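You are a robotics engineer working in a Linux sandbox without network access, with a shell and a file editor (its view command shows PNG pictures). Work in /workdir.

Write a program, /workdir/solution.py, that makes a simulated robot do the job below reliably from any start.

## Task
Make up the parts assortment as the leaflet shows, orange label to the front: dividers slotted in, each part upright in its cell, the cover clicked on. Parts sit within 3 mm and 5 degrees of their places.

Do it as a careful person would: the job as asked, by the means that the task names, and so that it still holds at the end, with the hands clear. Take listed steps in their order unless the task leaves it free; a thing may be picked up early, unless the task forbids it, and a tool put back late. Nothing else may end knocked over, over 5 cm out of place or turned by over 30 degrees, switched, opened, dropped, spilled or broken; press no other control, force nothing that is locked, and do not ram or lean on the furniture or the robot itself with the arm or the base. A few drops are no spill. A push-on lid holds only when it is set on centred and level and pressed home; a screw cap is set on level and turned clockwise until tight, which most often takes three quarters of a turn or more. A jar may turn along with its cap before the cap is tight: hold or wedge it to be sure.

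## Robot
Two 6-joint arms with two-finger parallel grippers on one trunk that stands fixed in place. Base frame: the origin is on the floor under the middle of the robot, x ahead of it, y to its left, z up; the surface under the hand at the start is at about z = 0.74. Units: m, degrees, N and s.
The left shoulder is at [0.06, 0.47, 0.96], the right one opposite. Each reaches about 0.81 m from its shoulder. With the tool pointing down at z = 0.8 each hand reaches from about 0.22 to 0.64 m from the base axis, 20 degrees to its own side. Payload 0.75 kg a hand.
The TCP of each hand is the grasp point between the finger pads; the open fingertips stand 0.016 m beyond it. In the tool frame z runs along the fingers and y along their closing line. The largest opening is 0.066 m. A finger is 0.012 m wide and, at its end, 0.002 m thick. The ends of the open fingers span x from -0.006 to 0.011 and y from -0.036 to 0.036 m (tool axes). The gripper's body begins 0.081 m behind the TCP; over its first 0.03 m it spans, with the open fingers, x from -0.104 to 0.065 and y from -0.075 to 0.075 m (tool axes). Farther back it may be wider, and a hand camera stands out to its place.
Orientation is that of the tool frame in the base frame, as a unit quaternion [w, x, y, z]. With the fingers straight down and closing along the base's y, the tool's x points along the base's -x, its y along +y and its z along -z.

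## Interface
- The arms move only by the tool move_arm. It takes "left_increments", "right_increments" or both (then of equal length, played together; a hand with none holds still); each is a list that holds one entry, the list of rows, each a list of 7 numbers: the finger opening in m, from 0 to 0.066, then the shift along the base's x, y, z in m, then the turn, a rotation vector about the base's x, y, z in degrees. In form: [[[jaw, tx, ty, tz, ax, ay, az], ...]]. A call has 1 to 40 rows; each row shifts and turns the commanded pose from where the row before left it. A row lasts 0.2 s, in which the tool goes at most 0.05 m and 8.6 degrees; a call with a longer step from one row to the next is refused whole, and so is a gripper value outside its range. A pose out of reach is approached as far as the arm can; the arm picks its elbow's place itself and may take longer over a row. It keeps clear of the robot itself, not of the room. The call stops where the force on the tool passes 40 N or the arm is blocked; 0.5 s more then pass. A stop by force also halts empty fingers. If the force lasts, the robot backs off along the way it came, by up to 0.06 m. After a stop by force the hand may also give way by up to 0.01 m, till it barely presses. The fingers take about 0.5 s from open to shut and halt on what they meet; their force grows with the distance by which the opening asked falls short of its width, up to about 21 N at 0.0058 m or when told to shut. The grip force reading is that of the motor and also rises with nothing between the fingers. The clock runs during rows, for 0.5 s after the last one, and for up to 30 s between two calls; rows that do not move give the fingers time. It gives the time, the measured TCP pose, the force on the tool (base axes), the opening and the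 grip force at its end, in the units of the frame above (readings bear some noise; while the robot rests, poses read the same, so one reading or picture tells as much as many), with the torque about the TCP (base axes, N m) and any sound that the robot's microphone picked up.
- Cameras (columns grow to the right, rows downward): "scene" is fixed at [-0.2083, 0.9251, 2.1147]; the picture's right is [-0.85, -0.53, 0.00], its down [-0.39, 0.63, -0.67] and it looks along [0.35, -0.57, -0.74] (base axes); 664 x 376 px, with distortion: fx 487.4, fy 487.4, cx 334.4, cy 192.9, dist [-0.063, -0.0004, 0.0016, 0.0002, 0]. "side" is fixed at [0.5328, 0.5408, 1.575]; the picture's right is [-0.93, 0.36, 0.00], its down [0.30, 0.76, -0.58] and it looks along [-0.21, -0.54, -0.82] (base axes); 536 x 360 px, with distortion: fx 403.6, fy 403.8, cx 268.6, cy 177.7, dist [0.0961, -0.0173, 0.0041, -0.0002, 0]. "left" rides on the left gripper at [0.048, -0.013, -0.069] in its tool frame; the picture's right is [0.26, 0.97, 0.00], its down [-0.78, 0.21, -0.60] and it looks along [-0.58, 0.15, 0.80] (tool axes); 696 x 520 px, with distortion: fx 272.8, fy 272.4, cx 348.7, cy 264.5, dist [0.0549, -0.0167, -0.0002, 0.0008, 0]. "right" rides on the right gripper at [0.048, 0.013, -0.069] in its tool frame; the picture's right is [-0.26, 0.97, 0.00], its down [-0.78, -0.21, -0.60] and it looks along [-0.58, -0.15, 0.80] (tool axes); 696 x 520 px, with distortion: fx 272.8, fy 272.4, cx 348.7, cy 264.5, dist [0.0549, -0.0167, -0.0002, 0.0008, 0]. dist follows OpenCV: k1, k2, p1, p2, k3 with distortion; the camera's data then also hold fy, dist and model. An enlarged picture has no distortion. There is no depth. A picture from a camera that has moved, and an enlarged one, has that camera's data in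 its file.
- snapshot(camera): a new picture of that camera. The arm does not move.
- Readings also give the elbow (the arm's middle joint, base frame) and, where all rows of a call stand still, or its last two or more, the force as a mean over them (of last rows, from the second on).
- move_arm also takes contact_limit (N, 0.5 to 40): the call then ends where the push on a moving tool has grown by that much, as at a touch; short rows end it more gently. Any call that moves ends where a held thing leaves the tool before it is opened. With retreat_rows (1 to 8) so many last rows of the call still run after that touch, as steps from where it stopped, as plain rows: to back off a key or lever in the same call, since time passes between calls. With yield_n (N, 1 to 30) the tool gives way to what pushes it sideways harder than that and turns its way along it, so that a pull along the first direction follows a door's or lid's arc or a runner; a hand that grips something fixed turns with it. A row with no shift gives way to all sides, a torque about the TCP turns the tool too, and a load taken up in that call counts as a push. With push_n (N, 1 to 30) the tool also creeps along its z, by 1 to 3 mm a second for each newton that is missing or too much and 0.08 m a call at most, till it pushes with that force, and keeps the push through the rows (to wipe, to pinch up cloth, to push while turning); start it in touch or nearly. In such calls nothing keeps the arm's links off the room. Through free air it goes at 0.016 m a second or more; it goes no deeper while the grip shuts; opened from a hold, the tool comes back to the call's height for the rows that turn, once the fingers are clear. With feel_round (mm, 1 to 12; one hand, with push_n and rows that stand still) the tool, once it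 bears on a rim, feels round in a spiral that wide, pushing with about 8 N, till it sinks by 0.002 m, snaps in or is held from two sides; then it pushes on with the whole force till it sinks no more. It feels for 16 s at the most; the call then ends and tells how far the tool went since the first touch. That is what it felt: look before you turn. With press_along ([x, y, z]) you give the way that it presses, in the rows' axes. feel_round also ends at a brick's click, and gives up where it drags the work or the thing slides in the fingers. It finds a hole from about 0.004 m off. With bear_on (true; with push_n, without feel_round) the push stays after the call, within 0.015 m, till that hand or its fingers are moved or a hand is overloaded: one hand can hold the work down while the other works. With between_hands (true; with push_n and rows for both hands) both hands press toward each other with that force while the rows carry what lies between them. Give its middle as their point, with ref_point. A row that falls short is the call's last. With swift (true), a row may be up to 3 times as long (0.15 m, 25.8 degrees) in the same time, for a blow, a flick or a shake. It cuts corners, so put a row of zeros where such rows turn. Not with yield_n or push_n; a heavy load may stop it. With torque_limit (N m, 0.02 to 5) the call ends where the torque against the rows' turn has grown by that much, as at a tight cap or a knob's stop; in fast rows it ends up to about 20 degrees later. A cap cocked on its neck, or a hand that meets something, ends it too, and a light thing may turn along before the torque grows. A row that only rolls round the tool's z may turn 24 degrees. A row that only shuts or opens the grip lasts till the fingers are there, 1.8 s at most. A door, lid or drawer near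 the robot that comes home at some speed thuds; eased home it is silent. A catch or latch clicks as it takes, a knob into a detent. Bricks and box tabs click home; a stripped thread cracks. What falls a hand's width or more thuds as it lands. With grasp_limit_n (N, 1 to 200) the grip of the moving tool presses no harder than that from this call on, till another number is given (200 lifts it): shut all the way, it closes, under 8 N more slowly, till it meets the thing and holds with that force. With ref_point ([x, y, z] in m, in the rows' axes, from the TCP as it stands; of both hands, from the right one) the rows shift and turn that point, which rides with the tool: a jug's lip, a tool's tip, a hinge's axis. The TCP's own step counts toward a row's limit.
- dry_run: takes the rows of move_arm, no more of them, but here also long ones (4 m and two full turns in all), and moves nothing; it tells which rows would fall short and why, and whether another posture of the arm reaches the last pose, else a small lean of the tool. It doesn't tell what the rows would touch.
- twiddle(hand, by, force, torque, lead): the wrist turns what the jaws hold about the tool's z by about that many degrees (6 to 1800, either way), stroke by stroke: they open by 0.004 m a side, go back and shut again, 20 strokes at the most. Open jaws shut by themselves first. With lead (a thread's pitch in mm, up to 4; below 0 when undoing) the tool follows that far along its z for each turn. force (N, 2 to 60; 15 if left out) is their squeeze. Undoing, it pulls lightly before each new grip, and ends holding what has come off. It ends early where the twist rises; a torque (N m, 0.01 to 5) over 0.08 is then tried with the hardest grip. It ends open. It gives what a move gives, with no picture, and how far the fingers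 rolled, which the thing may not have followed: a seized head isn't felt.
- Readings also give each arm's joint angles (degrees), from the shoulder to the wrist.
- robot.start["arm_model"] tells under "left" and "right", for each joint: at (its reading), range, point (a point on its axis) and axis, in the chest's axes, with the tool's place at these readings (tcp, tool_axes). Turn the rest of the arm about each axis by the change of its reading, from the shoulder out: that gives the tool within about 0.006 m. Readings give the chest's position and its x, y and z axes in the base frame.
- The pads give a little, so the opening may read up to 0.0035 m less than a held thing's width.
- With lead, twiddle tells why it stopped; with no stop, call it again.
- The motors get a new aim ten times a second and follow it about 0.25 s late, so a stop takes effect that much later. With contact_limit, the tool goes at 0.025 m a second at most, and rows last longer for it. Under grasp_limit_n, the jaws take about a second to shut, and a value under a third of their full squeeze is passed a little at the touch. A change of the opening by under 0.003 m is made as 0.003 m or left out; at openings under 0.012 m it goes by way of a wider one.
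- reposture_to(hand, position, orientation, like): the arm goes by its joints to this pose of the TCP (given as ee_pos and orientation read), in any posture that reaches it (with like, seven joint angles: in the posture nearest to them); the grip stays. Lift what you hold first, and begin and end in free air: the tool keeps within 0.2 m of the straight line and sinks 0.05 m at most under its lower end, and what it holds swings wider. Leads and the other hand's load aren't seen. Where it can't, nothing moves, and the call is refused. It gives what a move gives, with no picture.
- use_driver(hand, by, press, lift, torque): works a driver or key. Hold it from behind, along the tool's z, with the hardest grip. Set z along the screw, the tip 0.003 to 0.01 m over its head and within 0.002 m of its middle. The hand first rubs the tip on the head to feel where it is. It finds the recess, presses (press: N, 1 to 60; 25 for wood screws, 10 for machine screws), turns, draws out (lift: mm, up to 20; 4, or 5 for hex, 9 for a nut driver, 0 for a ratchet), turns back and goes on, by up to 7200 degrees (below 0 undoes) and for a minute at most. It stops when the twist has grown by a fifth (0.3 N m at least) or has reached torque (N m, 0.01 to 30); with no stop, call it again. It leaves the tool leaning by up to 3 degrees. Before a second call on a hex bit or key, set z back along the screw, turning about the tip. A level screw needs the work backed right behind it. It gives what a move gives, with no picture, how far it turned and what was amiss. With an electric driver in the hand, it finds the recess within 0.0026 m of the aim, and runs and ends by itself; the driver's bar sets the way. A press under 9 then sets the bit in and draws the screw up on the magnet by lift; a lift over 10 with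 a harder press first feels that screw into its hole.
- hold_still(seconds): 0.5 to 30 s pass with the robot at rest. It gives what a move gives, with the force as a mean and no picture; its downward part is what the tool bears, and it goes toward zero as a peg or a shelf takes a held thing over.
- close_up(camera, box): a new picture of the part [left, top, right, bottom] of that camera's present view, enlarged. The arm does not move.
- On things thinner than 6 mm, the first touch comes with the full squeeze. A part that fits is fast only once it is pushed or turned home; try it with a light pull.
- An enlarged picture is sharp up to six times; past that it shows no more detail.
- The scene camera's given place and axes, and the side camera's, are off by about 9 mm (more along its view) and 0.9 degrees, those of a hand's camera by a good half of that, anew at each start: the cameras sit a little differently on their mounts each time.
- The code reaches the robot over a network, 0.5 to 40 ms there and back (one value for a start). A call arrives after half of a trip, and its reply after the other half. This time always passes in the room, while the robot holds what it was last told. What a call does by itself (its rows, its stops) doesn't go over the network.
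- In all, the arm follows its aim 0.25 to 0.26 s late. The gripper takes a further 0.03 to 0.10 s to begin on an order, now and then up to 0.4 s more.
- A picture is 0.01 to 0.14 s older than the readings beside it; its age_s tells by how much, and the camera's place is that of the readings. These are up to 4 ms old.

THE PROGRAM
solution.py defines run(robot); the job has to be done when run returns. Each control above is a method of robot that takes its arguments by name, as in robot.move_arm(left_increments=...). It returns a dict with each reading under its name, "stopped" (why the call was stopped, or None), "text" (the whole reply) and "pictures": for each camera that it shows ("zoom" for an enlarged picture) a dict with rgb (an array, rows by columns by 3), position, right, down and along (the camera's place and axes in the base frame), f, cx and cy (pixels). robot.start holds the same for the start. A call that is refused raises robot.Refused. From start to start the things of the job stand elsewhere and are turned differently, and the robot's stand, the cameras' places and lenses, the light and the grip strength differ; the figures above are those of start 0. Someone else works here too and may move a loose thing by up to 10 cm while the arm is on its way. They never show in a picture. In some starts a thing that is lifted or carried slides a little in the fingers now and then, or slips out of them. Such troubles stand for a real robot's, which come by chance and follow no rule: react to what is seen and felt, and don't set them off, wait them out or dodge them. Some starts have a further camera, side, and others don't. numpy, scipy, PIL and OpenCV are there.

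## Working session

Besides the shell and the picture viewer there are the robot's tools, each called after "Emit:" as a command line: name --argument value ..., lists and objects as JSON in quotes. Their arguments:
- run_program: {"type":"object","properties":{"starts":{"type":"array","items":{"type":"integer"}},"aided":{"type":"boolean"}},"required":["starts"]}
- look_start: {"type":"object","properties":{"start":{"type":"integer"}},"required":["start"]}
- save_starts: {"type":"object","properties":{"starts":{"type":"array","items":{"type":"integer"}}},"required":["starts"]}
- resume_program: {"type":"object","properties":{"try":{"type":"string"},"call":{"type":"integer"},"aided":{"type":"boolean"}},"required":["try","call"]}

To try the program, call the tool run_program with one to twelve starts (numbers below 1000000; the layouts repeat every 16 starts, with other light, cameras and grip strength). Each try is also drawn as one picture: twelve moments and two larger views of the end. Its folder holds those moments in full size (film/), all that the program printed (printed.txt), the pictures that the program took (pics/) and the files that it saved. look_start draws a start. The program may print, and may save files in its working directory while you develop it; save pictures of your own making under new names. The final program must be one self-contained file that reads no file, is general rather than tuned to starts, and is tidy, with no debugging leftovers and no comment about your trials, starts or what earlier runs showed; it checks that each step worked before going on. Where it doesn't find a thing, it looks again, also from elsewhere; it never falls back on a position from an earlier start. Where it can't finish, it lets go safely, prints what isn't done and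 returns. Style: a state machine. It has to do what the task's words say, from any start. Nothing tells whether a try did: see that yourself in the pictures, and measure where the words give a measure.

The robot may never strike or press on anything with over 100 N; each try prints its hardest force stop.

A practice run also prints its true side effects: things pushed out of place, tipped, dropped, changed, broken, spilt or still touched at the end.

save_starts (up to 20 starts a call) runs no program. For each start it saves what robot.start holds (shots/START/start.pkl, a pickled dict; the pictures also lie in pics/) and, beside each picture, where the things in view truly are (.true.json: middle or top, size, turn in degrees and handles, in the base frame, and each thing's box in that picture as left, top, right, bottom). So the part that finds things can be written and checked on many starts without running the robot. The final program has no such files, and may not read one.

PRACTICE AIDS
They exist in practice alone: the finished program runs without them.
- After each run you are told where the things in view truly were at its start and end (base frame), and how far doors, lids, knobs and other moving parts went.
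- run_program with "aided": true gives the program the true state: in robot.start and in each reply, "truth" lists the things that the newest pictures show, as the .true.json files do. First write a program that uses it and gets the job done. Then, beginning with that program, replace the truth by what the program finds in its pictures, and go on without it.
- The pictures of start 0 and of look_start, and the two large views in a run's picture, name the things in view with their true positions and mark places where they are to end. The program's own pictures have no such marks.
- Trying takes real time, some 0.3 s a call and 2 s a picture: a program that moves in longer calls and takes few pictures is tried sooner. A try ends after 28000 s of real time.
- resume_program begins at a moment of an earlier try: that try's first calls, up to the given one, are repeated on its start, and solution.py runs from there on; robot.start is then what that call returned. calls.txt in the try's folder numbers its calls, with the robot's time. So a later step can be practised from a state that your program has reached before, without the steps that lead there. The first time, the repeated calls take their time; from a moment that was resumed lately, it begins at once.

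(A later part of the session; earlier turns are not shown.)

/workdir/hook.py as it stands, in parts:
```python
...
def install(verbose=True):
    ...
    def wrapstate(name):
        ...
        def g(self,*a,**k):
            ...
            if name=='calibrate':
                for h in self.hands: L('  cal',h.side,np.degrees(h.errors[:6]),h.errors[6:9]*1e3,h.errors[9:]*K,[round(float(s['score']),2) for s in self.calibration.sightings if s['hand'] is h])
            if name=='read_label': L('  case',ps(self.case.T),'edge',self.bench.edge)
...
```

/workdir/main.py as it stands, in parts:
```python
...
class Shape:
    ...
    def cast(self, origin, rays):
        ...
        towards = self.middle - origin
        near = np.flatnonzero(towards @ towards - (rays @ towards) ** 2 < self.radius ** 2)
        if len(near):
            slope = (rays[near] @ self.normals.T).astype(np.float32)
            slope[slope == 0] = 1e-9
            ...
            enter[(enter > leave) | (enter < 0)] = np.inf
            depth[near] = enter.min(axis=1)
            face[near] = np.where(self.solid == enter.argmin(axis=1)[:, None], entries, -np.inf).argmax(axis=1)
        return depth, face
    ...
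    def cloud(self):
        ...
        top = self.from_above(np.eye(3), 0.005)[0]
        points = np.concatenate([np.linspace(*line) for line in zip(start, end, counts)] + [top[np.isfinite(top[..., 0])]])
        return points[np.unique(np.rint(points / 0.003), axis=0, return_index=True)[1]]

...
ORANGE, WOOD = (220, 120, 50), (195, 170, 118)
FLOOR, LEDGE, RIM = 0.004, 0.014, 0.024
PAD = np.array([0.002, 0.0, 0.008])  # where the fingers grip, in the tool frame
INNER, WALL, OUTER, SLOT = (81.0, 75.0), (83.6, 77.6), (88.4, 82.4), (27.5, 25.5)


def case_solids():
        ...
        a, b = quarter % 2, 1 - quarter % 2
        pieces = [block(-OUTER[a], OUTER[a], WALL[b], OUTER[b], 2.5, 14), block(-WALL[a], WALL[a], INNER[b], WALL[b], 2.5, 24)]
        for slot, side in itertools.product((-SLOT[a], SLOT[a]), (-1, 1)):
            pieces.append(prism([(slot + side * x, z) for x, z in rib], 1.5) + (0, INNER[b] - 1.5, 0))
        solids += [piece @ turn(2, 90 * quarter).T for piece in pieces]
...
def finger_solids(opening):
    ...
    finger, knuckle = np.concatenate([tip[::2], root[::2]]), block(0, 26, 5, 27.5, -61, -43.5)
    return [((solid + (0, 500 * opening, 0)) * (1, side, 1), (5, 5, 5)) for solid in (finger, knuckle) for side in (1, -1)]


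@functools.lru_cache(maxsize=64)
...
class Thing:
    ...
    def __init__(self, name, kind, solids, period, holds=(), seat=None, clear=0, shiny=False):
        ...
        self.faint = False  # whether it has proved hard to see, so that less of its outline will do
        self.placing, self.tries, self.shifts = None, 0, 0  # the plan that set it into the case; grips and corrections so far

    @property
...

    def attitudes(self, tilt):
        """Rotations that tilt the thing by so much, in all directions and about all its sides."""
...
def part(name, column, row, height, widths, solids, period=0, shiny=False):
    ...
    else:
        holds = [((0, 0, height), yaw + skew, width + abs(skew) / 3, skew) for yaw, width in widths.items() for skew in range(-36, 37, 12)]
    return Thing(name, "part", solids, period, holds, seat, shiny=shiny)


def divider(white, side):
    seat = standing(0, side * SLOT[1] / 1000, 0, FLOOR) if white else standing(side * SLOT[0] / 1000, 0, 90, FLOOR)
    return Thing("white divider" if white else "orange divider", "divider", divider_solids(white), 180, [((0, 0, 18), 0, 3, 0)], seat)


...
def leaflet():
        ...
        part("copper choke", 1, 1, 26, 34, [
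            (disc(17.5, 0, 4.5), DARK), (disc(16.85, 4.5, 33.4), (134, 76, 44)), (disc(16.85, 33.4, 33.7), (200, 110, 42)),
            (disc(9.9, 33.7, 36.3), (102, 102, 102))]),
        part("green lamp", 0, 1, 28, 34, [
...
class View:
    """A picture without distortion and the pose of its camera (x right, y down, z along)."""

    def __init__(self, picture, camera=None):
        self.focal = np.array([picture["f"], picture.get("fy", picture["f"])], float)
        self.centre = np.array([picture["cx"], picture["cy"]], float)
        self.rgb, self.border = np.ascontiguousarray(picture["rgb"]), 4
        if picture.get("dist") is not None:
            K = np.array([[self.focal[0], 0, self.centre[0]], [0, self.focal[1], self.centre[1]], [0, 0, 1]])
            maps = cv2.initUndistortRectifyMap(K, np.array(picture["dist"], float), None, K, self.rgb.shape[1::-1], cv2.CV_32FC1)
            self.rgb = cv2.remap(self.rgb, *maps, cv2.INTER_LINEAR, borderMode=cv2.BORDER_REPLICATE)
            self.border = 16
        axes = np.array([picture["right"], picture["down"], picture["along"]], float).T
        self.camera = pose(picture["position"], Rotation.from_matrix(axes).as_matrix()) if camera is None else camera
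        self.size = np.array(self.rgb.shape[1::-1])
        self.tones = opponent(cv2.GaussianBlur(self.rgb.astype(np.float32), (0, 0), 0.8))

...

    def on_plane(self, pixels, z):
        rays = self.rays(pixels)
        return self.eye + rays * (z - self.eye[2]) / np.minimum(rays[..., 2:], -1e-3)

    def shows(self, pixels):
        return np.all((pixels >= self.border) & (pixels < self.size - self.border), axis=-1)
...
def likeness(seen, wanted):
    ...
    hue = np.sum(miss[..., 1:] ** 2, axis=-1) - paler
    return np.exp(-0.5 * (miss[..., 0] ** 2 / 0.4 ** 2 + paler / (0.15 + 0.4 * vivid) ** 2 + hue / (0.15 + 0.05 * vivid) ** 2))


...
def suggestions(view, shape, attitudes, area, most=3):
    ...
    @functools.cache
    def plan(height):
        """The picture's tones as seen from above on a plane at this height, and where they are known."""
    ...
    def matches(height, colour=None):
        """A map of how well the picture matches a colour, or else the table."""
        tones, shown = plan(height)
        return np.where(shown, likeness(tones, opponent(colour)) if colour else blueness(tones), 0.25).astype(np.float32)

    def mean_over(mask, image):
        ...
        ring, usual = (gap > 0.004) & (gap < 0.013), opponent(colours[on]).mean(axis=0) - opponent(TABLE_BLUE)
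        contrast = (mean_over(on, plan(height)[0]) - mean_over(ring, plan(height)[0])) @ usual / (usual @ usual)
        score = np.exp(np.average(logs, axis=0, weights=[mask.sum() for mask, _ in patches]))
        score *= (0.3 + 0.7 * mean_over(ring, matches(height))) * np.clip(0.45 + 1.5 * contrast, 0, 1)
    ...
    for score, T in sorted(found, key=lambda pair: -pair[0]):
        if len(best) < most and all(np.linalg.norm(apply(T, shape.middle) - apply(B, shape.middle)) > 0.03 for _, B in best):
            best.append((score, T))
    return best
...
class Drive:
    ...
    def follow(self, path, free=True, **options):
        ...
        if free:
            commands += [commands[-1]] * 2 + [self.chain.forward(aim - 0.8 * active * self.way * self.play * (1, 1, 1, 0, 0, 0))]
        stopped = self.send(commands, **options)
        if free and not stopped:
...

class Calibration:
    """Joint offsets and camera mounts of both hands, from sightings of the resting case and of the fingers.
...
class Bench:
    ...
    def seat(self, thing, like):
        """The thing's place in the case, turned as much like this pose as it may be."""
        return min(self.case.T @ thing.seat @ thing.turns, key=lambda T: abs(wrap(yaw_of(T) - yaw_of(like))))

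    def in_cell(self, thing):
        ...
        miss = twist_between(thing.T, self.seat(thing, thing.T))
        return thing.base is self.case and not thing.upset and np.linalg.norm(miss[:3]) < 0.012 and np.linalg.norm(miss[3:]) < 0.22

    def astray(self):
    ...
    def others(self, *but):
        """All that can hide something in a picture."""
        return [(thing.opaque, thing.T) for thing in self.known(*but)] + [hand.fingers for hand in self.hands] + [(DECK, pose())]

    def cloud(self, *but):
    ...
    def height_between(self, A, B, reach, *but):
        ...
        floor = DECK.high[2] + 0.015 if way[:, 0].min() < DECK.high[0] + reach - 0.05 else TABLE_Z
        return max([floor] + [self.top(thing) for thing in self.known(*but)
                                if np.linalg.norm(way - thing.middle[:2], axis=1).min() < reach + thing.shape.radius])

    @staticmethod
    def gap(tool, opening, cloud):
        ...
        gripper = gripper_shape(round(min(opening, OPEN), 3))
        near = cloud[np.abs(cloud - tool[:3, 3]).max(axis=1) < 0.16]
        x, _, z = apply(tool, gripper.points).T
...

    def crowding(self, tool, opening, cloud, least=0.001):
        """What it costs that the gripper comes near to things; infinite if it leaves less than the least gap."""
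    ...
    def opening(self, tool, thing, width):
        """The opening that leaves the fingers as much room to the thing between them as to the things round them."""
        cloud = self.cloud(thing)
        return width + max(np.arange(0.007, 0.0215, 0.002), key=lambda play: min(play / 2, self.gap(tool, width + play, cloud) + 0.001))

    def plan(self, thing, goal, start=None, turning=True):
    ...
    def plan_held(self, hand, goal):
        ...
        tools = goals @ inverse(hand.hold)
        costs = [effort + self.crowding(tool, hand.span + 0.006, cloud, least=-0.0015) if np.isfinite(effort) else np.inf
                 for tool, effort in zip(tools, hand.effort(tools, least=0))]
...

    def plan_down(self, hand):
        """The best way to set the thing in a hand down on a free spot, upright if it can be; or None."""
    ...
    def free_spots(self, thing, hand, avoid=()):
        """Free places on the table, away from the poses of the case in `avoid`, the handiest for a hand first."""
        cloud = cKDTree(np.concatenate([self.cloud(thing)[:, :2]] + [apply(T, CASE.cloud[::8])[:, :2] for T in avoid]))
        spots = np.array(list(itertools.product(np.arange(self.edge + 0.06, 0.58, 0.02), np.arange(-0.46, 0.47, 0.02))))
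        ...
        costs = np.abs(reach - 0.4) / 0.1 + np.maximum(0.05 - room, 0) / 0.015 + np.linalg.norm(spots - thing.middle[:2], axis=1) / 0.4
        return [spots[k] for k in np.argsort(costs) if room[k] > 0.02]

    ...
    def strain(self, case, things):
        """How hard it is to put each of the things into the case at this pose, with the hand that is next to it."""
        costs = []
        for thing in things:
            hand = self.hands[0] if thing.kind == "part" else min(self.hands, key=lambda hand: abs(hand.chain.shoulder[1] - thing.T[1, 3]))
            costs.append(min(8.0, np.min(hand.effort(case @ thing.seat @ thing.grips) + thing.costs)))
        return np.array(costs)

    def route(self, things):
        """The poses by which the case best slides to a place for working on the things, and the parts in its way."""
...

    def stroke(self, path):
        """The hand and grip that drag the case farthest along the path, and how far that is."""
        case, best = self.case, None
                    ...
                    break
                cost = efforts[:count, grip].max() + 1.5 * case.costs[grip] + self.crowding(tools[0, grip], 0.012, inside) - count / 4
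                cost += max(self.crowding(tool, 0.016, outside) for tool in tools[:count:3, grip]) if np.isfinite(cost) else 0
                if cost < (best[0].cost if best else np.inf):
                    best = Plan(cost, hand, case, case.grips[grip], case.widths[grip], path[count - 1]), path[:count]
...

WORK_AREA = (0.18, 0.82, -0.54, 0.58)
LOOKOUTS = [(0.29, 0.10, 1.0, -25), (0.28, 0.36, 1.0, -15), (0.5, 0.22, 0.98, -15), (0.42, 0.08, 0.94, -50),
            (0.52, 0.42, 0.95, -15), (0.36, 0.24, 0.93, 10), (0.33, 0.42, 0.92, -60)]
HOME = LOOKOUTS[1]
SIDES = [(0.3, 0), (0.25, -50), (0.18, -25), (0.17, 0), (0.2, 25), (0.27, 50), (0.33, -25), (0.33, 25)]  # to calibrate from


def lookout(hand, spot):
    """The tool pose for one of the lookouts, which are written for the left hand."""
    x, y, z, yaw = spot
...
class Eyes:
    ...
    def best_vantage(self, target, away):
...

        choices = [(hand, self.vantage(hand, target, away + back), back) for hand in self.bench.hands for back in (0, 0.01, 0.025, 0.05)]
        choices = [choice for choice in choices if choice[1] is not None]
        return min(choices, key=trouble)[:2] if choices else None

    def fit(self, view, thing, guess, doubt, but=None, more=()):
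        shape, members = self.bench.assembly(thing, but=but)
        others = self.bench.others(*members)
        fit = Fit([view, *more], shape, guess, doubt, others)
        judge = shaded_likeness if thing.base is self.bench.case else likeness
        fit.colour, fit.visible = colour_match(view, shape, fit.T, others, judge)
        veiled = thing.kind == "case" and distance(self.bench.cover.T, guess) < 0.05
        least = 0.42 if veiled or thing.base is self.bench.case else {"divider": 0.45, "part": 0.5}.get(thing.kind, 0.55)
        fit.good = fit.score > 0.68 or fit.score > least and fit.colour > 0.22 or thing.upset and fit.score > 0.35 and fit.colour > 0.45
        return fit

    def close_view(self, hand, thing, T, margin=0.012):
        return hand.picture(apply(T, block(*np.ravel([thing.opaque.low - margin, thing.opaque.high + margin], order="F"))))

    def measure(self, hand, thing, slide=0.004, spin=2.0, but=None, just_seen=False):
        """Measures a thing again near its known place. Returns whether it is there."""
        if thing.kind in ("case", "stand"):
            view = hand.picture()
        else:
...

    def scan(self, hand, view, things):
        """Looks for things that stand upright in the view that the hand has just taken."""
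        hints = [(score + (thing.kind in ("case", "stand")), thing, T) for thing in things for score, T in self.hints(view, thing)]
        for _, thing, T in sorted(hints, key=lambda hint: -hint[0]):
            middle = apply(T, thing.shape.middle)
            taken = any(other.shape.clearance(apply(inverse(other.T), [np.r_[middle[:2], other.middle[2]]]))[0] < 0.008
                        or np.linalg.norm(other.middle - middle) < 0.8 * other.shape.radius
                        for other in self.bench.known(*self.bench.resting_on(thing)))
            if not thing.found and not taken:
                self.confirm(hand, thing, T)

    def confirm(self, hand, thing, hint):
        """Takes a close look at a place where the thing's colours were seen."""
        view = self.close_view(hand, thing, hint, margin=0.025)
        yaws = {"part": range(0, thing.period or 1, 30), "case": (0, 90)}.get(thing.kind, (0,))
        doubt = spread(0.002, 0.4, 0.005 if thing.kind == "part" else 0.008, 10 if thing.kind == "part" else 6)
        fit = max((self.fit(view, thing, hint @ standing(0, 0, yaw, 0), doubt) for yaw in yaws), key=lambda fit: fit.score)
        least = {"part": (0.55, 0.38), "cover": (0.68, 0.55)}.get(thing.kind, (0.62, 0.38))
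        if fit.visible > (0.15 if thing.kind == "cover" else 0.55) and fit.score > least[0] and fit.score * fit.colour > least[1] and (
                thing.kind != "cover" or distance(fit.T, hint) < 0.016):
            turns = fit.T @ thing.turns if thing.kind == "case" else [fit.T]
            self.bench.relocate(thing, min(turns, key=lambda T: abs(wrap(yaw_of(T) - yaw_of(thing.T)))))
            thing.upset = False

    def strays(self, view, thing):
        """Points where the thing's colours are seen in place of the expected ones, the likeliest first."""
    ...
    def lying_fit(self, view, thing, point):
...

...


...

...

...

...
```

```bash
cd /workdir; cat sub.py; cp -r src src_v3; cat > tidy1.py <<'E'
from sub import *
sub('10','''        points = np.concatenate([np.linspace(*line) for line in zip(start, end, counts)] + [top[np.isfinite(top[..., 0])]])
''','''        lines = [np.linspace(*line) for line in zip(start, end, counts)]
        points = np.concatenate([*lines, top[np.isfinite(top[..., 0])]])
''')
sub('10','''        near = np.flatnonzero(towards @ towards - (rays @ towards) ** 2 < self.radius ** 2)
        if len(near):
            slope = (rays[near] @ self.normals.T)''','''        close = np.flatnonzero(towards @ towards - (rays @ towards) ** 2 < self.radius ** 2)
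        if len(close):
            slope = (rays[close] @ self.normals.T)''')
sub('10','depth[near] = enter','depth[close] = enter')
sub('10','face[near] = np.where','face[close] = np.where')
sub('20','''INNER, WALL, OUTER, SLOT = (81.0, 75.0), (83.6, 77.6), (88.4, 82.4), (27.5, 25.5)
''','''INNER, WALL, OUTER = (81.0, 75.0), (83.6, 77.6), (88.4, 82.4)  # the case's half sizes in x and y, in mm
SLOT = (27.5, 25.5)  # how far its slots are from the middle
''')
sub('20','''FLOOR, LEDGE, RIM = 0.004, 0.014, 0.024
''','''FLOOR, LEDGE, RIM = 0.004, 0.014, 0.024  # heights in the case
''')
sub('20','''        pieces = [block(-OUTER[a], OUTER[a], WALL[b], OUTER[b], 2.5, 14), block(-WALL[a], WALL[a], INNER[b], WALL[b], 2.5, 24)]
''','''        pieces = [block(-OUTER[a], OUTER[a], WALL[b], OUTER[b], 2.5, 14),
                  block(-WALL[a], WALL[a], INNER[b], WALL[b], 2.5, 24)]
''')
sub('20','''    return [((solid + (0, 500 * opening, 0)) * (1, side, 1), (5, 5, 5)) for solid in (finger, knuckle) for side in (1, -1)]
''','''    return [((solid + (0, 500 * opening, 0)) * (1, side, 1), (5, 5, 5))
            for solid in (finger, knuckle) for side in (1, -1)]
''')
sub('20','''        self.placing, self.tries, self.shifts = None, 0, 0  # the plan that set it into the case; grips and corrections so far
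''','''        self.placing = None  # the plan that set it into the case
        self.tries, self.shifts = 0, 0  # the attempts to place it, and the corrections in its cell
''')
sub('20','''        holds = [((0, 0, height), yaw + skew, width + abs(skew) / 3, skew) for yaw, width in widths.items() for skew in range(-36, 37, 12)]
''','''        holds = [((0, 0, height), yaw + skew, width + abs(skew) / 3, skew)
                 for yaw, width in widths.items() for skew in range(-36, 37, 12)]
''')
sub('20','''    return Thing("white divider" if white else "orange divider", "divider", divider_solids(white), 180, [((0, 0, 18), 0, 3, 0)], seat)
''','''    name = "white divider" if white else "orange divider"
    return Thing(name, "divider", divider_solids(white), 180, [((0, 0, 18), 0, 3, 0)], seat)
''')
sub('20','''            (disc(17.5, 0, 4.5), DARK), (disc(16.85, 4.5, 33.4), (134, 76, 44)), (disc(16.85, 33.4, 33.7), (200, 110, 42)),
            (disc(9.9, 33.7, 36.3), (102, 102, 102))]),''','''            (disc(17.5, 0, 4.5), DARK), (disc(16.85, 4.5, 33.4), (134, 76, 44)),
            (disc(16.85, 33.4, 33.7), (200, 110, 42)), (disc(9.9, 33.7, 36.3), (102, 102, 102))]),''')
sub('30','''            maps = cv2.initUndistortRectifyMap(K, np.array(picture["dist"], float), None, K, self.rgb.shape[1::-1], cv2.CV_32FC1)
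''','''            distortion = np.array(picture["dist"], float)
            maps = cv2.initUndistortRectifyMap(K, distortion, None, K, self.rgb.shape[1::-1], cv2.CV_32FC1)
''')
sub('30','''    def on_plane(self, pixels, z):
        rays = self.rays(pixels)
        return self.eye + rays * (z - self.eye[2]) / np.minimum(rays[..., 2:], -1e-3)

''','')
sub('30','''    """A picture without distortion and the pose of its camera (x right, y down, z along)."""

    def __init__(self, picture, camera=None):''','''    """A picture without distortion and the pose of its camera (x right, y down, z along).

    A hand adds the `joints` at which it was taken and the `fingers` that hide part of it.
    """

    def __init__(self, picture):''')
sub('30','''Rotation.from_matrix(axes).as_matrix()) if camera is None else camera
''','''Rotation.from_matrix(axes).as_matrix())
        self.joints, self.fingers = None, None
''')
sub('35','''    return np.exp(-0.5 * (miss[..., 0] ** 2 / 0.4 ** 2 + paler / (0.15 + 0.4 * vivid) ** 2 + hue / (0.15 + 0.05 * vivid) ** 2))
''','''    errors = miss[..., 0] ** 2 / 0.4 ** 2, paler / (0.15 + 0.4 * vivid) ** 2, hue / (0.15 + 0.05 * vivid) ** 2
    return np.exp(-0.5 * sum(errors))
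''')
sub('35','''        return np.where(shown, likeness(tones, opponent(colour)) if colour else blueness(tones), 0.25).astype(np.float32)
''','''        return np.float32(np.where(shown, likeness(tones, opponent(colour)) if colour else blueness(tones), 0.25))
''')
sub('35','''        if len(best) < most and all(np.linalg.norm(apply(T, shape.middle) - apply(B, shape.middle)) > 0.03 for _, B in best):
''','''        apart = (np.linalg.norm(apply(T, shape.middle) - apply(B, shape.middle)) for _, B in best)
        if len(best) < most and all(gap > 0.03 for gap in apart):
''')
sub('35','''    def plan(height):''','''    def top_view(height):''')
sub('35','tones, shown = plan(height)','tones, shown = top_view(height)')
sub('35','''        contrast = (mean_over(on, plan(height)[0]) - mean_over(ring, plan(height)[0])) @ usual / (usual @ usual)
''','''        tones = top_view(height)[0]
        contrast = (mean_over(on, tones) - mean_over(ring, tones)) @ usual / (usual @ usual)
''')
sub('40','''            commands += [commands[-1]] * 2 + [self.chain.forward(aim - 0.8 * active * self.way * self.play * (1, 1, 1, 0, 0, 0))]
''','''            eased = aim - 0.8 * active * self.way * self.play * (1, 1, 1, 0, 0, 0)  # so that the arm doesn't creep on
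            commands += [commands[-1]] * 2 + [self.chain.forward(eased)]
''')
sub('50','''        self.load, self.hold, self.span = None, None, 0  # the thing in the fingers, its pose in the tool frame, its width
''','''        self.load = None  # the thing in the fingers
        self.hold, self.span = None, 0  # its pose in the tool frame and its width
''')
sub('50','''        return self.line(*(blend(start, goal, (k + 1) / rows) @ inverse(wrist) @ T @ wrist for k, T in enumerate(circle)), free=False)
''','''        path = [blend(start, goal, (k + 1) / rows) @ inverse(wrist) @ T @ wrist for k, T in enumerate(circle)]
        return self.line(*path, free=False)
''')
sub('50','''        """Brings the load's foot to the goal. The wrist makes the small level corrections: it lands closer than the arm."""''',
'''        """Brings the load's foot to the goal. Small level corrections are left to the wrist, which has less play."""''')
sub('50','''    PRIOR = np.r_[np.radians([0.8, 0.8, 0.8, 2.8, 2.8, 2.8]), 0.008, 0.008, 0.003, 0.006, 0.005, 0.007, np.radians([0.5] * 3)]
''','''    PRIOR = np.r_[np.radians([0.8] * 3 + [2.8] * 3), (0.008, 0.008, 0.003),
                  (0.006, 0.005, 0.007), np.radians([0.5] * 3)]
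''')
E
python3 tidy1.py; sh build.sh; python3 -c "import main"; grep -n "place" src/50_hand.py | head -40
```

```text
def sub(f,a,b,n=1):
    f='/workdir/src/'+f if not f.startswith('hook') else '/workdir/'+f
    import glob; f=glob.glob(f+'*')[0]
    s=open(f).read(); assert a in s,(f,a); open(f,'w').write(s.replace(a,b) if n==0 else s.replace(a,b,n))
def between(f,a,b,new):
    import glob; f=glob.glob('/workdir/src/'+f+'*')[0]
    s=open(f).read(); i=s.index(a); j=s.index(b,i) if b else len(s); open(f,'w').write(s[:i]+new+s[j:])
64:        """How each of the errors displaces a thing that the camera sees at origin."""
138:        return self.placed(view)
146:    def placed(self, view):
167:    The unknowns are the errors of each hand, then x, y and yaw of each place that the case has had.
174:        self.hands, self.places, self.sightings = hands, [], []
177:    def jacobian(self, hand, view, place, origin):
180:        if place is None:
183:            J[(0, 1, 5), ERRORS * len(self.hands) + 3 * place + np.arange(3)] = -1
186:    def expected(self, hand, view, place):
187:        return hand.tool_at(view.joints) if place is None else self.places[place]
189:    def new_place(self, T):
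191:        self.places.append(standing(T[0, 3], T[1, 3], yaw_of(T)))
194:    def measure(self, hand, views, place):
195:        """Fits the case at one of its places, or the fingers for None."""
196:        views = [hand.placed(view) for view in views]
197:        guess = self.expected(hand, views[0], place)
198:        J = self.jacobian(hand, views[0], place, guess[:3, 3])
199:        shape, others = (views[0].fingers[0], []) if place is None else (CASE, [views[0].fingers])
201:        return dict(hand=hand, views=views, place=place, score=fit.score, seen=inverse(views[0].camera) @ fit.T,
204:    def add(self, hand, views, place, least):
205:        sighting = self.measure(hand, views, place)
213:        again = [self.measure(old["hand"], old["views"], old["place"]) for old in self.sightings]
219:        prior = 1 / np.r_[np.tile(self.PRIOR, len(self.hands)), np.ones(3 * len(self.places))] ** 2
221:            errors = np.r_[np.concatenate([hand.errors for hand in self.hands]), np.zeros(3 * len(self.places))]
226:                miss = twist_between(seen, self.expected(hand, view, s["place"]))
227:                J = self.jacobian(hand, view, s["place"], seen[:3, 3])
234:            self.places = [moved(T, np.r_[x, y, 0, 0, 0, a]) for T, (x, y, a) in zip(self.places, step[count:].reshape(-1, 3))]
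```

```bash
cd /workdir; cat > tidy2.py <<'E'
from sub import *
between('50','class Calibration:',None,'''Sighting = collections.namedtuple("Sighting", "hand view of_case score seen weight")


class Calibration:
    """Joint offsets and camera mounts of both hands, from sightings of the resting case and of the fingers.

    The unknowns are the errors of each hand, then x, y and yaw of the case.
    """
    PRIOR = np.r_[np.radians([0.8] * 3 + [2.8] * 3), (0.008, 0.008, 0.003),
                  (0.006, 0.005, 0.007), np.radians([0.5] * 3)]
    LOOSE = spread(shift=0.0004, tilt=0.1)  # what the errors leave unexplained

    def __init__(self, hands, case):
        self.hands, self.sightings = hands, []
        self.case = standing(*case[:2, 3], yaw_of(case))
        self.covariance = np.diag(np.r_[np.tile(self.PRIOR, len(hands)), 0.01, 0.01, 0.06] ** 2)

    def jacobian(self, hand, view, of_case, origin):
        J, first = np.zeros((6, len(self.covariance))), ERRORS * self.hands.index(hand)
        J[:, first:first + ERRORS] = hand.error_twists(view.joints, origin)
        if of_case:
            J[(0, 1, 5), (-3, -2, -1)] = -1
        else:
            J[:, first:first + 9] = 0
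        return J

    def expected(self, hand, view, of_case):
        return self.case if of_case else hand.tool_at(view.joints)

    def measure(self, hand, view, of_case):
        """Fits the case, or else the fingers."""
        guess = self.expected(hand, hand.placed(view), of_case)
        J = self.jacobian(hand, view, of_case, guess[:3, 3])
        shape, others, enough = (CASE, [view.fingers], 0.85) if of_case else (view.fingers[0], [], 0.97)
        fit = Fit([view], shape, guess, 1.5 * J @ self.covariance @ J.T + self.LOOSE, others, enough)
        weight = np.linalg.solve(np.eye(6) + fit.weight @ self.LOOSE, fit.weight)
        return Sighting(hand, view, of_case, fit.score, inverse(view.camera) @ fit.T, weight)

    def add(self, sighting, least):
        """Takes a sighting into account if its score is high enough. Returns whether it is."""
        if sighting.score >= least:
            self.sightings.append(sighting)
            self.solve()
        return sighting.score >= least

    def revise(self):
        """Measures all sightings again with what is known by now."""
        again = [self.measure(old.hand, old.view, old.of_case) for old in self.sightings]
        self.sightings = [max(pair, key=lambda sighting: sighting.score) for pair in zip(again, self.sightings)]
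        self.solve()

    def solve(self):
        """Gauss-Newton steps that grow less and less tolerant of sightings that disagree."""
        prior = 1 / np.r_[np.tile(self.PRIOR, len(self.hands)), 1, 1, 1] ** 2
        for tolerance in (1e6, 1e4, 100, 20, 12, 12):
            errors = np.concatenate([hand.errors for hand in self.hands] + [np.zeros(3)])
            normal, pull = np.diag(prior), -prior * errors
            for hand, view, of_case, _, seen, weight in self.sightings:
                T = hand.tool_at(view.joints) @ hand.mount @ seen
                miss = twist_between(T, self.expected(hand, view, of_case))
                J = self.jacobian(hand, view, of_case, T[:3, 3])
                weight = weight / (1 + miss @ weight @ miss / tolerance)
                normal, pull = normal + J.T @ weight @ J, pull + J.T @ weight @ miss
            self.covariance = np.linalg.inv(normal)
            step = self.covariance @ pull
            for hand, change in zip(self.hands, step[:-3].reshape(-1, ERRORS)):
                hand.errors += change
            self.case = moved(self.case, np.insert(step[-3:], 2, (0, 0, 0)))
''')
sub('80','''        self.calibration = Calibration(self.hands)
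        self.plan, self.path, self.trouble = None, None, None
''','''        self.calibration, self.plan, self.path, self.trouble = None, None, None, None
''')
between('80','            for _, hint in suggestions(view, CASE','        return self.fail("the case was not found")','''            attitudes = [standing(0, 0, yaw) for yaw in range(0, 180, 15)]
            for _, hint in suggestions(view, CASE, attitudes, WORK_AREA, most=2):
                tries = [Calibration(self.hands, hint @ standing(0, 0, yaw, 0)) for yaw in (0, 90)]
                sightings = [calibration.measure(hand, view, of_case=True) for calibration in tries]
                best = np.argmax([sighting.score for sighting in sightings])
                if tries[best].add(sightings[best], least=0.72):
                    self.calibration = tries[best]
                    return self.calibrate
''')
sub('80','''                fingers = fingers or calibration.add(hand, [hand.finger_picture()], None, 0.85)
                middle = apply(calibration.places[0], CASE.middle)
''','''                if not fingers:
                    fingers = calibration.add(calibration.measure(hand, hand.finger_picture(), of_case=False), 0.85)
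                middle = apply(calibration.case, CASE.middle)
''')
sub('80','''calibration.add(hand, [hand.picture()], 0, 0.6)''','''calibration.add(calibration.measure(hand, hand.picture(), of_case=True), 0.6)''')
sub('80','calibration.places[0])','calibration.case)')
sub('hook',"[round(float(s['score']),2) for s in self.calibration.sightings if s['hand'] is h]","[round(float(s.score),2) for s in self.calibration.sightings if s.hand is h]")

# bench
sub('60','''        return thing.base is self.case and not thing.upset and np.linalg.norm(miss[:3]) < 0.012 and np.linalg.norm(miss[3:]) < 0.22
''','''        close = np.linalg.norm(miss[:3]) < 0.012 and np.linalg.norm(miss[3:]) < 0.22
        return thing.base is self.case and not thing.upset and close
''')
sub('60','''        return [(thing.opaque, thing.T) for thing in self.known(*but)] + [hand.fingers for hand in self.hands] + [(DECK, pose())]
''','''        robot = [hand.fingers for hand in self.hands] + [(DECK, pose())]
        return [(thing.opaque, thing.T) for thing in self.known(*but)] + robot
''')
sub('60','''        return max([floor] + [self.top(thing) for thing in self.known(*but)
                                if np.linalg.norm(way - thing.middle[:2], axis=1).min() < reach + thing.shape.radius])
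''','''        tops = [self.top(thing) for thing in self.known(*but)
                if np.linalg.norm(way - thing.middle[:2], axis=1).min() < reach + thing.shape.radius]
        return max([floor] + tops)
''')
between('60','        near = cloud[np.abs(cloud - tool','    def crowding(self, tool','''        nearby = cloud[np.abs(cloud - tool[:3, 3]).max(axis=1) < 0.16]
        x, _, z = apply(tool, gripper.points).T
        to_table = z - TABLE_Z + np.where(gripper.points[:, 2] > 0, 0.004, -0.005)
        to_deck = np.maximum(x - DECK.high[0], z - DECK.high[2]) - 0.012
        return min(to_table.min(), to_deck.min(), gripper.clearance(apply(inverse(tool), nearby)).min(initial=1.0))

''')
sub('60','''        cloud = self.cloud(thing)
        return width + max(np.arange(0.007, 0.0215, 0.002), key=lambda play: min(play / 2, self.gap(tool, width + play, cloud) + 0.001))
''','''        cloud, plays = self.cloud(thing), np.arange(0.007, 0.0215, 0.002)
        return width + max(plays, key=lambda play: min(play / 2, self.gap(tool, width + play, cloud) + 0.001))
''')
between('60','        costs = [effort + self.crowding(tool, hand.span','    def plan_down','''        costs = hand.effort(tools, least=0)
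        for k in np.flatnonzero(np.isfinite(costs)):
            costs[k] += self.crowding(tools[k], hand.span + 0.006, cloud, least=-0.0015)
        best = np.argmin(costs)
        if np.isinf(costs[best]):
            return None
        return Plan(costs[best], hand, thing, inverse(hand.hold), hand.span, goals[best])

''')
between('60','        cloud = cKDTree(np.concatenate','        return [spots[k] for k','''        cloud = np.concatenate([self.cloud(thing)] + [apply(T, CASE.cloud[::8]) for T in avoid])
        xs, ys = np.arange(self.edge + 0.06, 0.58, 0.02), np.arange(-0.46, 0.47, 0.02)
        spots = np.array(list(itertools.product(xs, ys)))
        room = cKDTree(cloud[:, :2]).query(spots)[0] - thing.shape.radius
        reach, way = (np.linalg.norm(spots - point[:2], axis=1) for point in (hand.chain.shoulder, thing.middle))
        costs = np.abs(reach - 0.4) / 0.1 + np.maximum(0.05 - room, 0) / 0.015 + way / 0.4
''')
sub('60','''            hand = self.hands[0] if thing.kind == "part" else min(self.hands, key=lambda hand: abs(hand.chain.shoulder[1] - thing.T[1, 3]))
''','''            hand = self.hands[0] if thing.kind == "part" or thing.T[1, 3] >= 0 else self.hands[1]
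''')
sub('60','''with the hand that is next to it."""''','''with the hand on its side."""''')
between('60','    def route(self, things):','    def stroke(self, path):','''    def slides(self, x, y):
        """Paths on which the case slides to x and y and turns its label to the front, each with its cost."""
        start, share = self.case.T, np.linspace(0, 1, 31)
        spin, early, late = wrap(FRONT - yaw_of(start)), np.minimum(2 * share, 1), np.maximum(2 * share - 1, 0)
        angles = [spin, spin - 360 * np.sign(spin)] if abs(spin) > 140 else [spin]
        orders = [(share, share, 0), (early, late, 1), (late, early, 1)] if abs(spin) > 15 else [(share, share, 0)]
        for angle, (slid, turned, cost) in itertools.product(angles, orders):
            places = start[:2, 3] + np.outer(slid, (x, y) - start[:2, 3])
            yaws = yaw_of(start) + turned * angle
            yield [standing(*place, yaw) for place, yaw in zip(places, yaws)], cost + abs(angle) / 90

    def route(self, things):
        """The best path for the case to a place for working on the things, and the parts in its way."""
        load = self.resting_on(self.case)
        parts = [thing for thing in self.known(*load) if thing.kind == "part"]
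        fixed = self.cloud(self.case, *parts, *load)[::3]
        points = np.array([thing.middle for thing in parts] + [np.zeros(3), *fixed[np.abs(fixed[:, 1]) < 0.35]])
        loose = np.arange(len(points)) < len(parts)
        xs, ys = max(self.edge + 0.095, 0.335) + np.arange(0, 0.09, 0.02), np.arange(-0.06, 0.09, 0.015)
        routes = []
        for x, y in itertools.product(xs, ys):
            strains = self.strain(standing(x, y, FRONT), things)
            for path, cost in self.slides(x, y):
                beyond = np.array([np.abs(apply(inverse(T), points)[:, :2]) - CASE.high[:2] for T in path])
                gaps = np.linalg.norm(np.maximum(beyond, 0), axis=2)
                blocked = gaps[1:].min(axis=0) < np.minimum(np.where(loose, 0.036, 0.012), gaps[0] - 0.001)
                blocked |= loose & (gaps[-1] < 0.03)
                if not blocked[~loose].any():
                    cost += 3 * strains[0] + strains.sum() + 2 * blocked.sum()
                    routes.append((cost, path, list(itertools.compress(parts, blocked))))
        return min(routes, key=lambda route: route[0], default=(0, None, None))[1:]

''')
sub('60','''                cost = efforts[:count, grip].max() + 1.5 * case.costs[grip] + self.crowding(tools[0, grip], 0.012, inside) - count / 4
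                cost += max(self.crowding(tool, 0.016, outside) for tool in tools[:count:3, grip]) if np.isfinite(cost) else 0
''','''                cost = efforts[:count, grip].max() + 1.5 * case.costs[grip] - count / 4
                cost += self.crowding(tools[0, grip], 0.012, inside)
                if np.isfinite(cost):
                    cost += max(self.crowding(tool, 0.016, outside) for tool in tools[:count:3, grip])
''')
sub('60','''        """The hand and grip that drag the case farthest along the path, and how far that is."""''','''        """The plan that drags the case farthest along the path, and that part of the path."""''')
E
python3 tidy2.py; sh build.sh; python3 -c "import main"; for f in src/*.py; do awk -v f=$(basename $f | cut -c1-2) 'length>120{print f":"NR":"length}' $f; done | tr '\n' ' '
```

```text
70:9:124 70:37:137 70:48:121 70:49:136 70:53:123 70:127:131 70:141:123 70:143:135 70:157:134 70:178:126 70:198:147 80:107:124 80:127:130 80:142:122 80:154:121 80:228:121 80:237:125 80:249:127 80:385:123 80:411:130 80:424:142 80:429:130 80:439:130 80:445:126 80:471:132 80:483:132 
```

```bash
cd /workdir; cat > tidy3.py <<'E'
from sub import *
sub('60','''        points = np.array([thing.middle for thing in parts] + [np.zeros(3), *fixed[np.abs(fixed[:, 1]) < 0.35]])
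''','''        points = np.vstack([thing.middle for thing in parts] + [fixed[np.abs(fixed[:, 1]) < 0.35]])
''')
sub('70','''WORK_AREA = (0.18, 0.82, -0.54, 0.58)
LOOKOUTS =''','''WORK_AREA = (0.18, 0.82, -0.54, 0.58)  # the range of x and of y that is searched
# places and yaws of the left hand from which it overlooks the table
LOOKOUTS =''')
sub('70','''SIDES = [(0.3, 0), (0.25, -50), (0.18, -25), (0.17, 0), (0.2, 25), (0.27, 50), (0.33, -25), (0.33, 25)]  # to calibrate from
''','''# distances and directions from which a hand looks at the case to calibrate itself
SIDES = [(0.3, 0), (0.25, -50), (0.18, -25), (0.17, 0), (0.2, 25), (0.27, 50), (0.33, -25), (0.33, 25)]
''')
sub('70','''"""The tool pose for one of the lookouts, which are written for the left hand."""''','''"""The tool pose for one of the lookouts, mirrored for the right hand."""''')
sub('70','''        choices = [(hand, self.vantage(hand, target, away + back), back) for hand in self.bench.hands for back in (0, 0.01, 0.025, 0.05)]
''','''        choices = [(hand, self.vantage(hand, target, away + back), back)
                   for hand in self.bench.hands for back in (0, 0.01, 0.025, 0.05)]
''')
between('70','    def fit(self, view, thing, guess','    def measure(self, hand, thing','''    def fit(self, view, thing, guess, doubt, but=None, more=()):
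        """Fits a thing and the dividers on it, and judges by edges and colour whether the fit is `good`."""
        shape, members = self.bench.assembly(thing, but=but)
        others, in_case = self.bench.others(*members), thing.base is self.bench.case
        fit = Fit([view, *more], shape, guess, doubt, others)
        fit.colour, fit.visible = colour_match(view, shape, fit.T, others, shaded_likeness if in_case else likeness)
        veiled = thing.kind == "case" and distance(self.bench.cover.T, guess) < 0.05
        least = 0.42 if veiled or in_case else {"divider": 0.45, "part": 0.5}.get(thing.kind, 0.55)
        fit.good = fit.score > 0.68 or fit.score > least and fit.colour > 0.22
        fit.good |= thing.upset and fit.score > 0.35 and fit.colour > 0.45
        return fit

    @staticmethod
    def close_view(hand, thing, T, margin=0.012):
        corners = block(*np.ravel([thing.opaque.low - margin, thing.opaque.high + margin], order="F"))
        return hand.picture(apply(T, corners))

''')
between('70','    def scan(self, hand, view, things):','    def strays(self','''    def scan(self, hand, view, things):
        """Looks for things that stand upright in the view that the hand has just taken, the large ones first."""
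        hints = [(score + (thing.kind in ("case", "stand")), thing, T)
                 for thing in things for score, T in self.hints(view, thing)]
        for _, thing, T in sorted(hints, key=lambda hint: -hint[0]):
            others = self.bench.known(*self.bench.resting_on(thing))
            if not thing.found and not any(other.takes_up(apply(T, thing.shape.middle)) for other in others):
                self.confirm(hand, thing, T)

    def confirm(self, hand, thing, hint):
        """Takes a close look at a place where the thing's colours were seen."""
        view = self.close_view(hand, thing, hint, margin=0.025)
        yaws = {"part": range(0, thing.period or 1, 30), "case": (0, 90)}.get(thing.kind, (0,))
        doubt = spread(0.002, 0.4, 0.005, 10) if thing.kind == "part" else spread(0.002, 0.4, 0.008, 6)
        fits = [self.fit(view, thing, hint @ standing(0, 0, yaw, 0), doubt) for yaw in yaws]
        fit = max(fits, key=lambda fit: fit.score)
        if thing.kind == "cover":
            edges, overall, in_sight = 0.68, 0.55, fit.visible > 0.15 and distance(fit.T, hint) < 0.016
        else:
            edges, overall, in_sight = 0.55 if thing.kind == "part" else 0.62, 0.38, fit.visible > 0.55
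        if in_sight and fit.score > edges and fit.score * fit.colour > overall:
            self.bench.relocate(thing, thing.turned_like(fit.T, thing.T) if thing.kind == "case" else fit.T)
            thing.upset = False

''')
sub('20','''    def attitudes(self, tilt):''','''    def takes_up(self, point):
        """Whether the thing leaves no room for another one with its middle at this point."""
        level = apply(inverse(self.T), [np.r_[point[:2], self.middle[2]]])
        return self.shape.clearance(level)[0] < 0.008 or np.linalg.norm(self.middle - point) < 0.8 * self.shape.radius

    def turned_like(self, T, like):
        """Of the poses in which the thing looks as it does at T, the one whose yaw is nearest to that of `like`."""
        return min(T @ self.turns, key=lambda turned: abs(wrap(yaw_of(turned) - yaw_of(like))))

    def attitudes(self, tilt):''')
sub('60','''        return min(self.case.T @ thing.seat @ thing.turns, key=lambda T: abs(wrap(yaw_of(T) - yaw_of(like))))
''','''        return thing.turned_like(self.case.T @ thing.seat, like)
''')
sub('80','''                side = min(self.case.T @ self.case.turns, key=lambda T: abs(wrap(yaw_of(T) - yaw_of(side))))
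''','''                side = self.case.turned_like(self.case.T, side)
''')
between('70','        tones, odd, bare, score = view.sample','        surface, colours = thing','''        tones, score = view.sample(pixels, view.tints), 0
        odd, bare = np.zeros(shown.shape), np.zeros(shown.shape)
        _, colour, owner = trace(self.bench.others(), view.eye, view.rays(pixels[shown]))
        odd[shown] = 1 - np.where(owner < 0, blueness(tones[shown]), likeness(tones[shown], opponent(colour)))
        bare[shown] = owner < 0
''')
between('70','                doubt = spread(0.002, 0.4, 0.005, 10) if not tilt','                    fit = self.fit(view, thing, guess, doubt)','''                doubt = spread(0.006 if tilt % 90 else 0.003, 10, 0.005) if tilt else spread(0.002, 0.4, 0.005, 10)
                for rotation in thing.attitudes(tilt) if floor < RIM or not tilt % 90 else ():
                    guess = resting(thing.shape, rotation, 0, 0, TABLE_Z + floor)
                    height = apply(guess, thing.shape.middle)[2]
                    guess[:2, 3] += (point + ray * (height - point[2]) / ray[2])[:2]
''')
sub('70','''        fit = max((self.fit(view, cover, guess, spread(0.008, tilt, 0.015, 8)) for guess in guesses for tilt in (2, 8)), key=lambda fit: fit.score)
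''','''        fits = [self.fit(view, cover, guess, spread(0.008, tilt, 0.015, 8)) for guess in guesses for tilt in (2, 8)]
        fit = max(fits, key=lambda fit: fit.score)
''')
# job
sub('80','''        """Looks for what is missing: round its last place, from all lookouts, and then again as a faint or fallen thing."""''',
'''        """Looks for what is missing: round its last place, from all lookouts, then again as faint or fallen."""''')
sub('80','''        target = np.r_[thing.middle[:2], min(thing.middle[2], TABLE_Z + 0.06)]
        vantage = self.eyes.best_vantage(target, 0.22 if thing.faint else 0.27) if thing.T[0, 3] > 0 and not thing.found else None
        if vantage is None:
            return
''','''        target = np.r_[thing.middle[:2], min(thing.middle[2], TABLE_Z + 0.06)]
        vantage = self.eyes.best_vantage(target, 0.22 if thing.faint else 0.27)
        if thing.found or target[0] < DECK.high[0] or vantage is None:
            return
''')
sub('80','''        view, fallen = hand.picture(), [thing for thing in self.missing() if thing.kind == "part" and thing.upset]
        self.eyes.scan(hand, view, [thing for thing in self.missing() if thing not in fallen and thing.kind != "divider"])
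''','''        view, wanted = hand.picture(), [thing for thing in self.missing() if thing.kind != "divider"]
        fallen = [thing for thing in wanted if thing.kind == "part" and thing.upset]
        self.eyes.scan(hand, view, [thing for thing in wanted if thing not in fallen])
''')
sub('80','''            vantage = self.eyes.vantage(hand, apply(side, LABEL.middle), 0.24, yaw_of(side) + 90 + aside, least_pitch=15)
''','''            label, yaw = apply(side, LABEL.middle), yaw_of(side) + 90 + aside
            vantage = self.eyes.vantage(hand, label, 0.24, yaw, least_pitch=15)
''')
sub('80','''        if self.go(hand, self.hover(planned @ grip, gripper_shape(OPEN).points, self.bench.top(thing) + 0.004), opening):
''','''        above = self.hover(planned @ grip, gripper_shape(OPEN).points, self.bench.top(thing) + 0.004)
        if self.go(hand, above, opening):
''')
sub('80','''        if not stopped and (thing.base is self.case or self.eyes.measure(hand, thing, slide=0.0015, spin=1, just_seen=True)):
''','''        in_cell = thing.base is self.case  # there it is too well hidden for another look
        if not stopped and (in_cell or self.eyes.measure(hand, thing, slide=0.0015, spin=1, just_seen=True)):
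''')
sub('80','''        hand.load, hand.hold, hand.span, thing.base = thing, inverse(hand.tool) @ thing.T, min(width, hand.width + 0.004), None
''','''        hand.load, thing.base = thing, None
        hand.hold, hand.span = inverse(hand.tool) @ thing.T, min(width, hand.width + 0.004)
''')
sub('80','''            offset += 0.0007 * unit(downhill) * (np.linalg.norm(downhill) > 0.025) * (1 if thing.kind == "divider" else -1)
''','''            if np.linalg.norm(downhill) > 0.025:
                offset += (0.0007 if thing.kind == "divider" else -0.0007) * unit(downhill)
''')
sub('80','''        _, hand, thing, _, _, goal = self.plan
        planned = goal @ inverse(hand.hold)
''','''        hand = self.plan.hand
        planned = self.plan.goal @ inverse(hand.hold)
''')
sub('80','''        thing.placing, is_part = self.plan._replace(grip=inverse(hand.hold), width=hand.span), thing.kind == "part"
        self.let_go(hand, self.bench.opening(hand.tool, thing, hand.span) if is_part else hand.span + 0.012, pressing=not is_part)
        thing.T, thing.base = goal, self.case
        thing.upset = thing.faint = self.case.faint = self.inspected = False
        return self.choose if is_part else self.check_fit
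''','''        thing.placing = self.plan._replace(grip=inverse(hand.hold), width=hand.span)
        if thing.kind == "part":
            self.let_go(hand, self.bench.opening(hand.tool, thing, hand.span), pressing=False)
        else:
            self.let_go(hand, hand.span + 0.012)
        thing.T, thing.base = goal, self.case
        thing.upset = thing.faint = self.case.faint = self.inspected = False
        return self.choose if thing.kind == "part" else self.check_fit
''')
sub('80','''            thing.seated = abs(across) < (0.002 if thing.kind == "divider" else 0.004) and up < 0.003 and tilt_of(inverse(seat) @ thing.T) < 3
''','''            centred = abs(across) < (0.002 if thing.kind == "divider" else 0.004)
            thing.seated = centred and up < 0.003 and tilt_of(inverse(seat) @ thing.T) < 3
''')
sub('80','''        """Measures the next part in its cell from above. While it is easily shifted, it may use only a share of the tolerance."""''',
'''        """Measures the next part in its cell. While it is easily shifted, it may use only a share of the tolerance."""''')
sub('80','''        off, turned = np.linalg.norm(thing.T[:2, 3] - seat[:2, 3]), abs(wrap(yaw_of(seat) - yaw_of(thing.T))) * bool(thing.period)
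''','''        off, turned = distance(thing.T, seat), abs(wrap(yaw_of(seat) - yaw_of(thing.T))) if thing.period else 0
''')
sub('80','''        return self.adjust if self.plan and thing.shifts < 10 else self.fail(f"the {thing.name} can't be centred in its cell")
''','''        if self.plan and thing.shifts < 10:
            return self.adjust
        return self.fail(f"the {thing.name} can't be centred in its cell")
''')
between('80','    def finish(self):','def run(robot):','''    def finish(self):
        self.go(self.hands[0], lookout(self.hands[0], HOME))
        if self.bench.cover.seated:
            print("The assortment is made up.")
        else:
            print("Not confirmed: the cover was heard to snap on, but is not seen in its place.")

    def give_up(self):
        """Tells what is left undone, sets down what the hands hold and moves them clear."""
        print(f"Stopped because {self.trouble}.")
        print("Not done:", ", ".join(thing.name for thing in self.bench.todo))
        for hand in [hand for hand in self.hands if hand.load]:
            thing, plan = hand.load, self.bench.plan_down(hand)
            if plan:
                self.bring(hand, plan.goal)
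                self.set_down(hand, plan.goal)
            else:
                below = self.bench.height_between(thing.T, thing.T, 0, thing)
                drop = max(apply(thing.T, thing.shape.points)[:, 2].min() - below, 0)
                hand.line(lifted(hand.tool, -drop), step=0.005, free=False)
                self.let_go(hand, OPEN)
        self.go(self.hands[0], lookout(self.hands[0], HOME))


''')
between('80','    def run(self):','    def fail(self','''    def run(self):
        state = self.find_case
        for step in itertools.count():
            try:
                state = state() if step != MOST_STEPS else self.fail("it took too many steps")
            except (self.hands[0].robot.Refused, ValueError) as error:
                state = self.fail(f"a step went wrong: {error}") if state != self.give_up else None
            if state is None:
                return

''')
sub('80','''MOST_OFF, MOST_TURNED = 0.003, 5  # how far a part may be from its place
''','''MOST_OFF, MOST_TURNED = 0.003, 5  # how far a part may be from its place
MOST_STEPS = 400
''')
E
python3 tidy3.py; sh build.sh; python3 -c "
import main, numpy as np; print(issubclass(np.linalg.LinAlgError,ValueError))"; awk 'length>120{print NR": "$0}' main.py; python3 unused.py; sed -n '/^class Fit/,/def starts/p' main.py
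```

```text
True
class Fit:
    """The pose of a shape that best explains the edges in views taken from one place.

    The guess may be wrong by a twist of covariance `spread`. `score` is the share of the expected edges
    that were found, `weight` the inverse covariance of the measured pose.
    """

    def __init__(self, views, shape, guess, spread, others=(), enough=0.85):
        self.views, self.shape, self.guess, self.others = views, shape, guess, list(others)
        self.root = np.linalg.cholesky(spread + 1e-10 * np.eye(6))
        self.random = np.random.default_rng(0)
        self.T, self.score, self.weight, self.points = guess, 0.0, np.zeros((6, 6)), 0
        starts = self.starts(spread)
        for start, reach in starts + [(None, 22), (None, 14)] * bool(starts):
            T, score, weight, points = self.refine(self.T if start is None else start, reach)
            if score > self.score:
                self.T, self.score, self.weight, self.points = T, score, weight, points
            if score > enough:
                break

    def starts(self, spread):
```

```bash
cd /workdir; cat > tidy4.py <<'E'
from sub import *
import re
s=open('src/30_vision.py').read(); i=s.index('class Fit:')
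s=s[:i]+re.sub(r'\bspread\b','doubt',s[i:]); open('src/30_vision.py','w').write(s)
sub('30','''    that were found, `weight` the inverse covariance of the measured pose.
''','''    that were found, `weight` the inverse covariance of the measured pose. The caller may note how well
    the `colour` matches, what share is `visible`, and whether that is `good` enough.
''')
sub('30','''        starts = self.starts(doubt)
''','''        self.colour, self.visible, self.good = 0.0, 0.0, False
        starts = self.starts(doubt)
''')
sub('80','''        target = np.r_[thing.middle[:2], min(thing.middle[2], TABLE_Z + 0.06)]
        vantage = self.eyes.best_vantage(target, 0.22 if thing.faint else 0.27)
        if thing.found or target[0] < DECK.high[0] or vantage is None:
            return
''','''        target, seen_before = np.r_[thing.middle[:2], min(thing.middle[2], TABLE_Z + 0.06)], thing.T[0, 3] > 0
        vantage = seen_before and self.eyes.best_vantage(target, 0.22 if thing.faint else 0.27)
        if thing.found or not vantage:
            return
''')
E
python3 tidy4.py; sh build.sh; python3 -c "import main"; awk 'length>120{print NR": "$0}' main.py; cp main.py solution.py; cp main.py main_v4.py; grep -n "open(\|import\|print" solution.py
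```

```text
8:import collections
9:import functools
10:import itertools
12:import cv2
13:import numpy as np
14:from scipy import ndimage
15:from scipy.linalg import block_diag
16:from scipy.spatial import ConvexHull, cKDTree
17:from scipy.spatial.transform import Rotation
2075:            print("The assortment is made up.")
2077:            print("Not confirmed: the cover was heard to snap on, but is not seen in its place.")
2081:        print(f"Stopped because {self.trouble}.")
2082:        print("Not done:", ", ".join(thing.name for thing in self.bench.todo))
```

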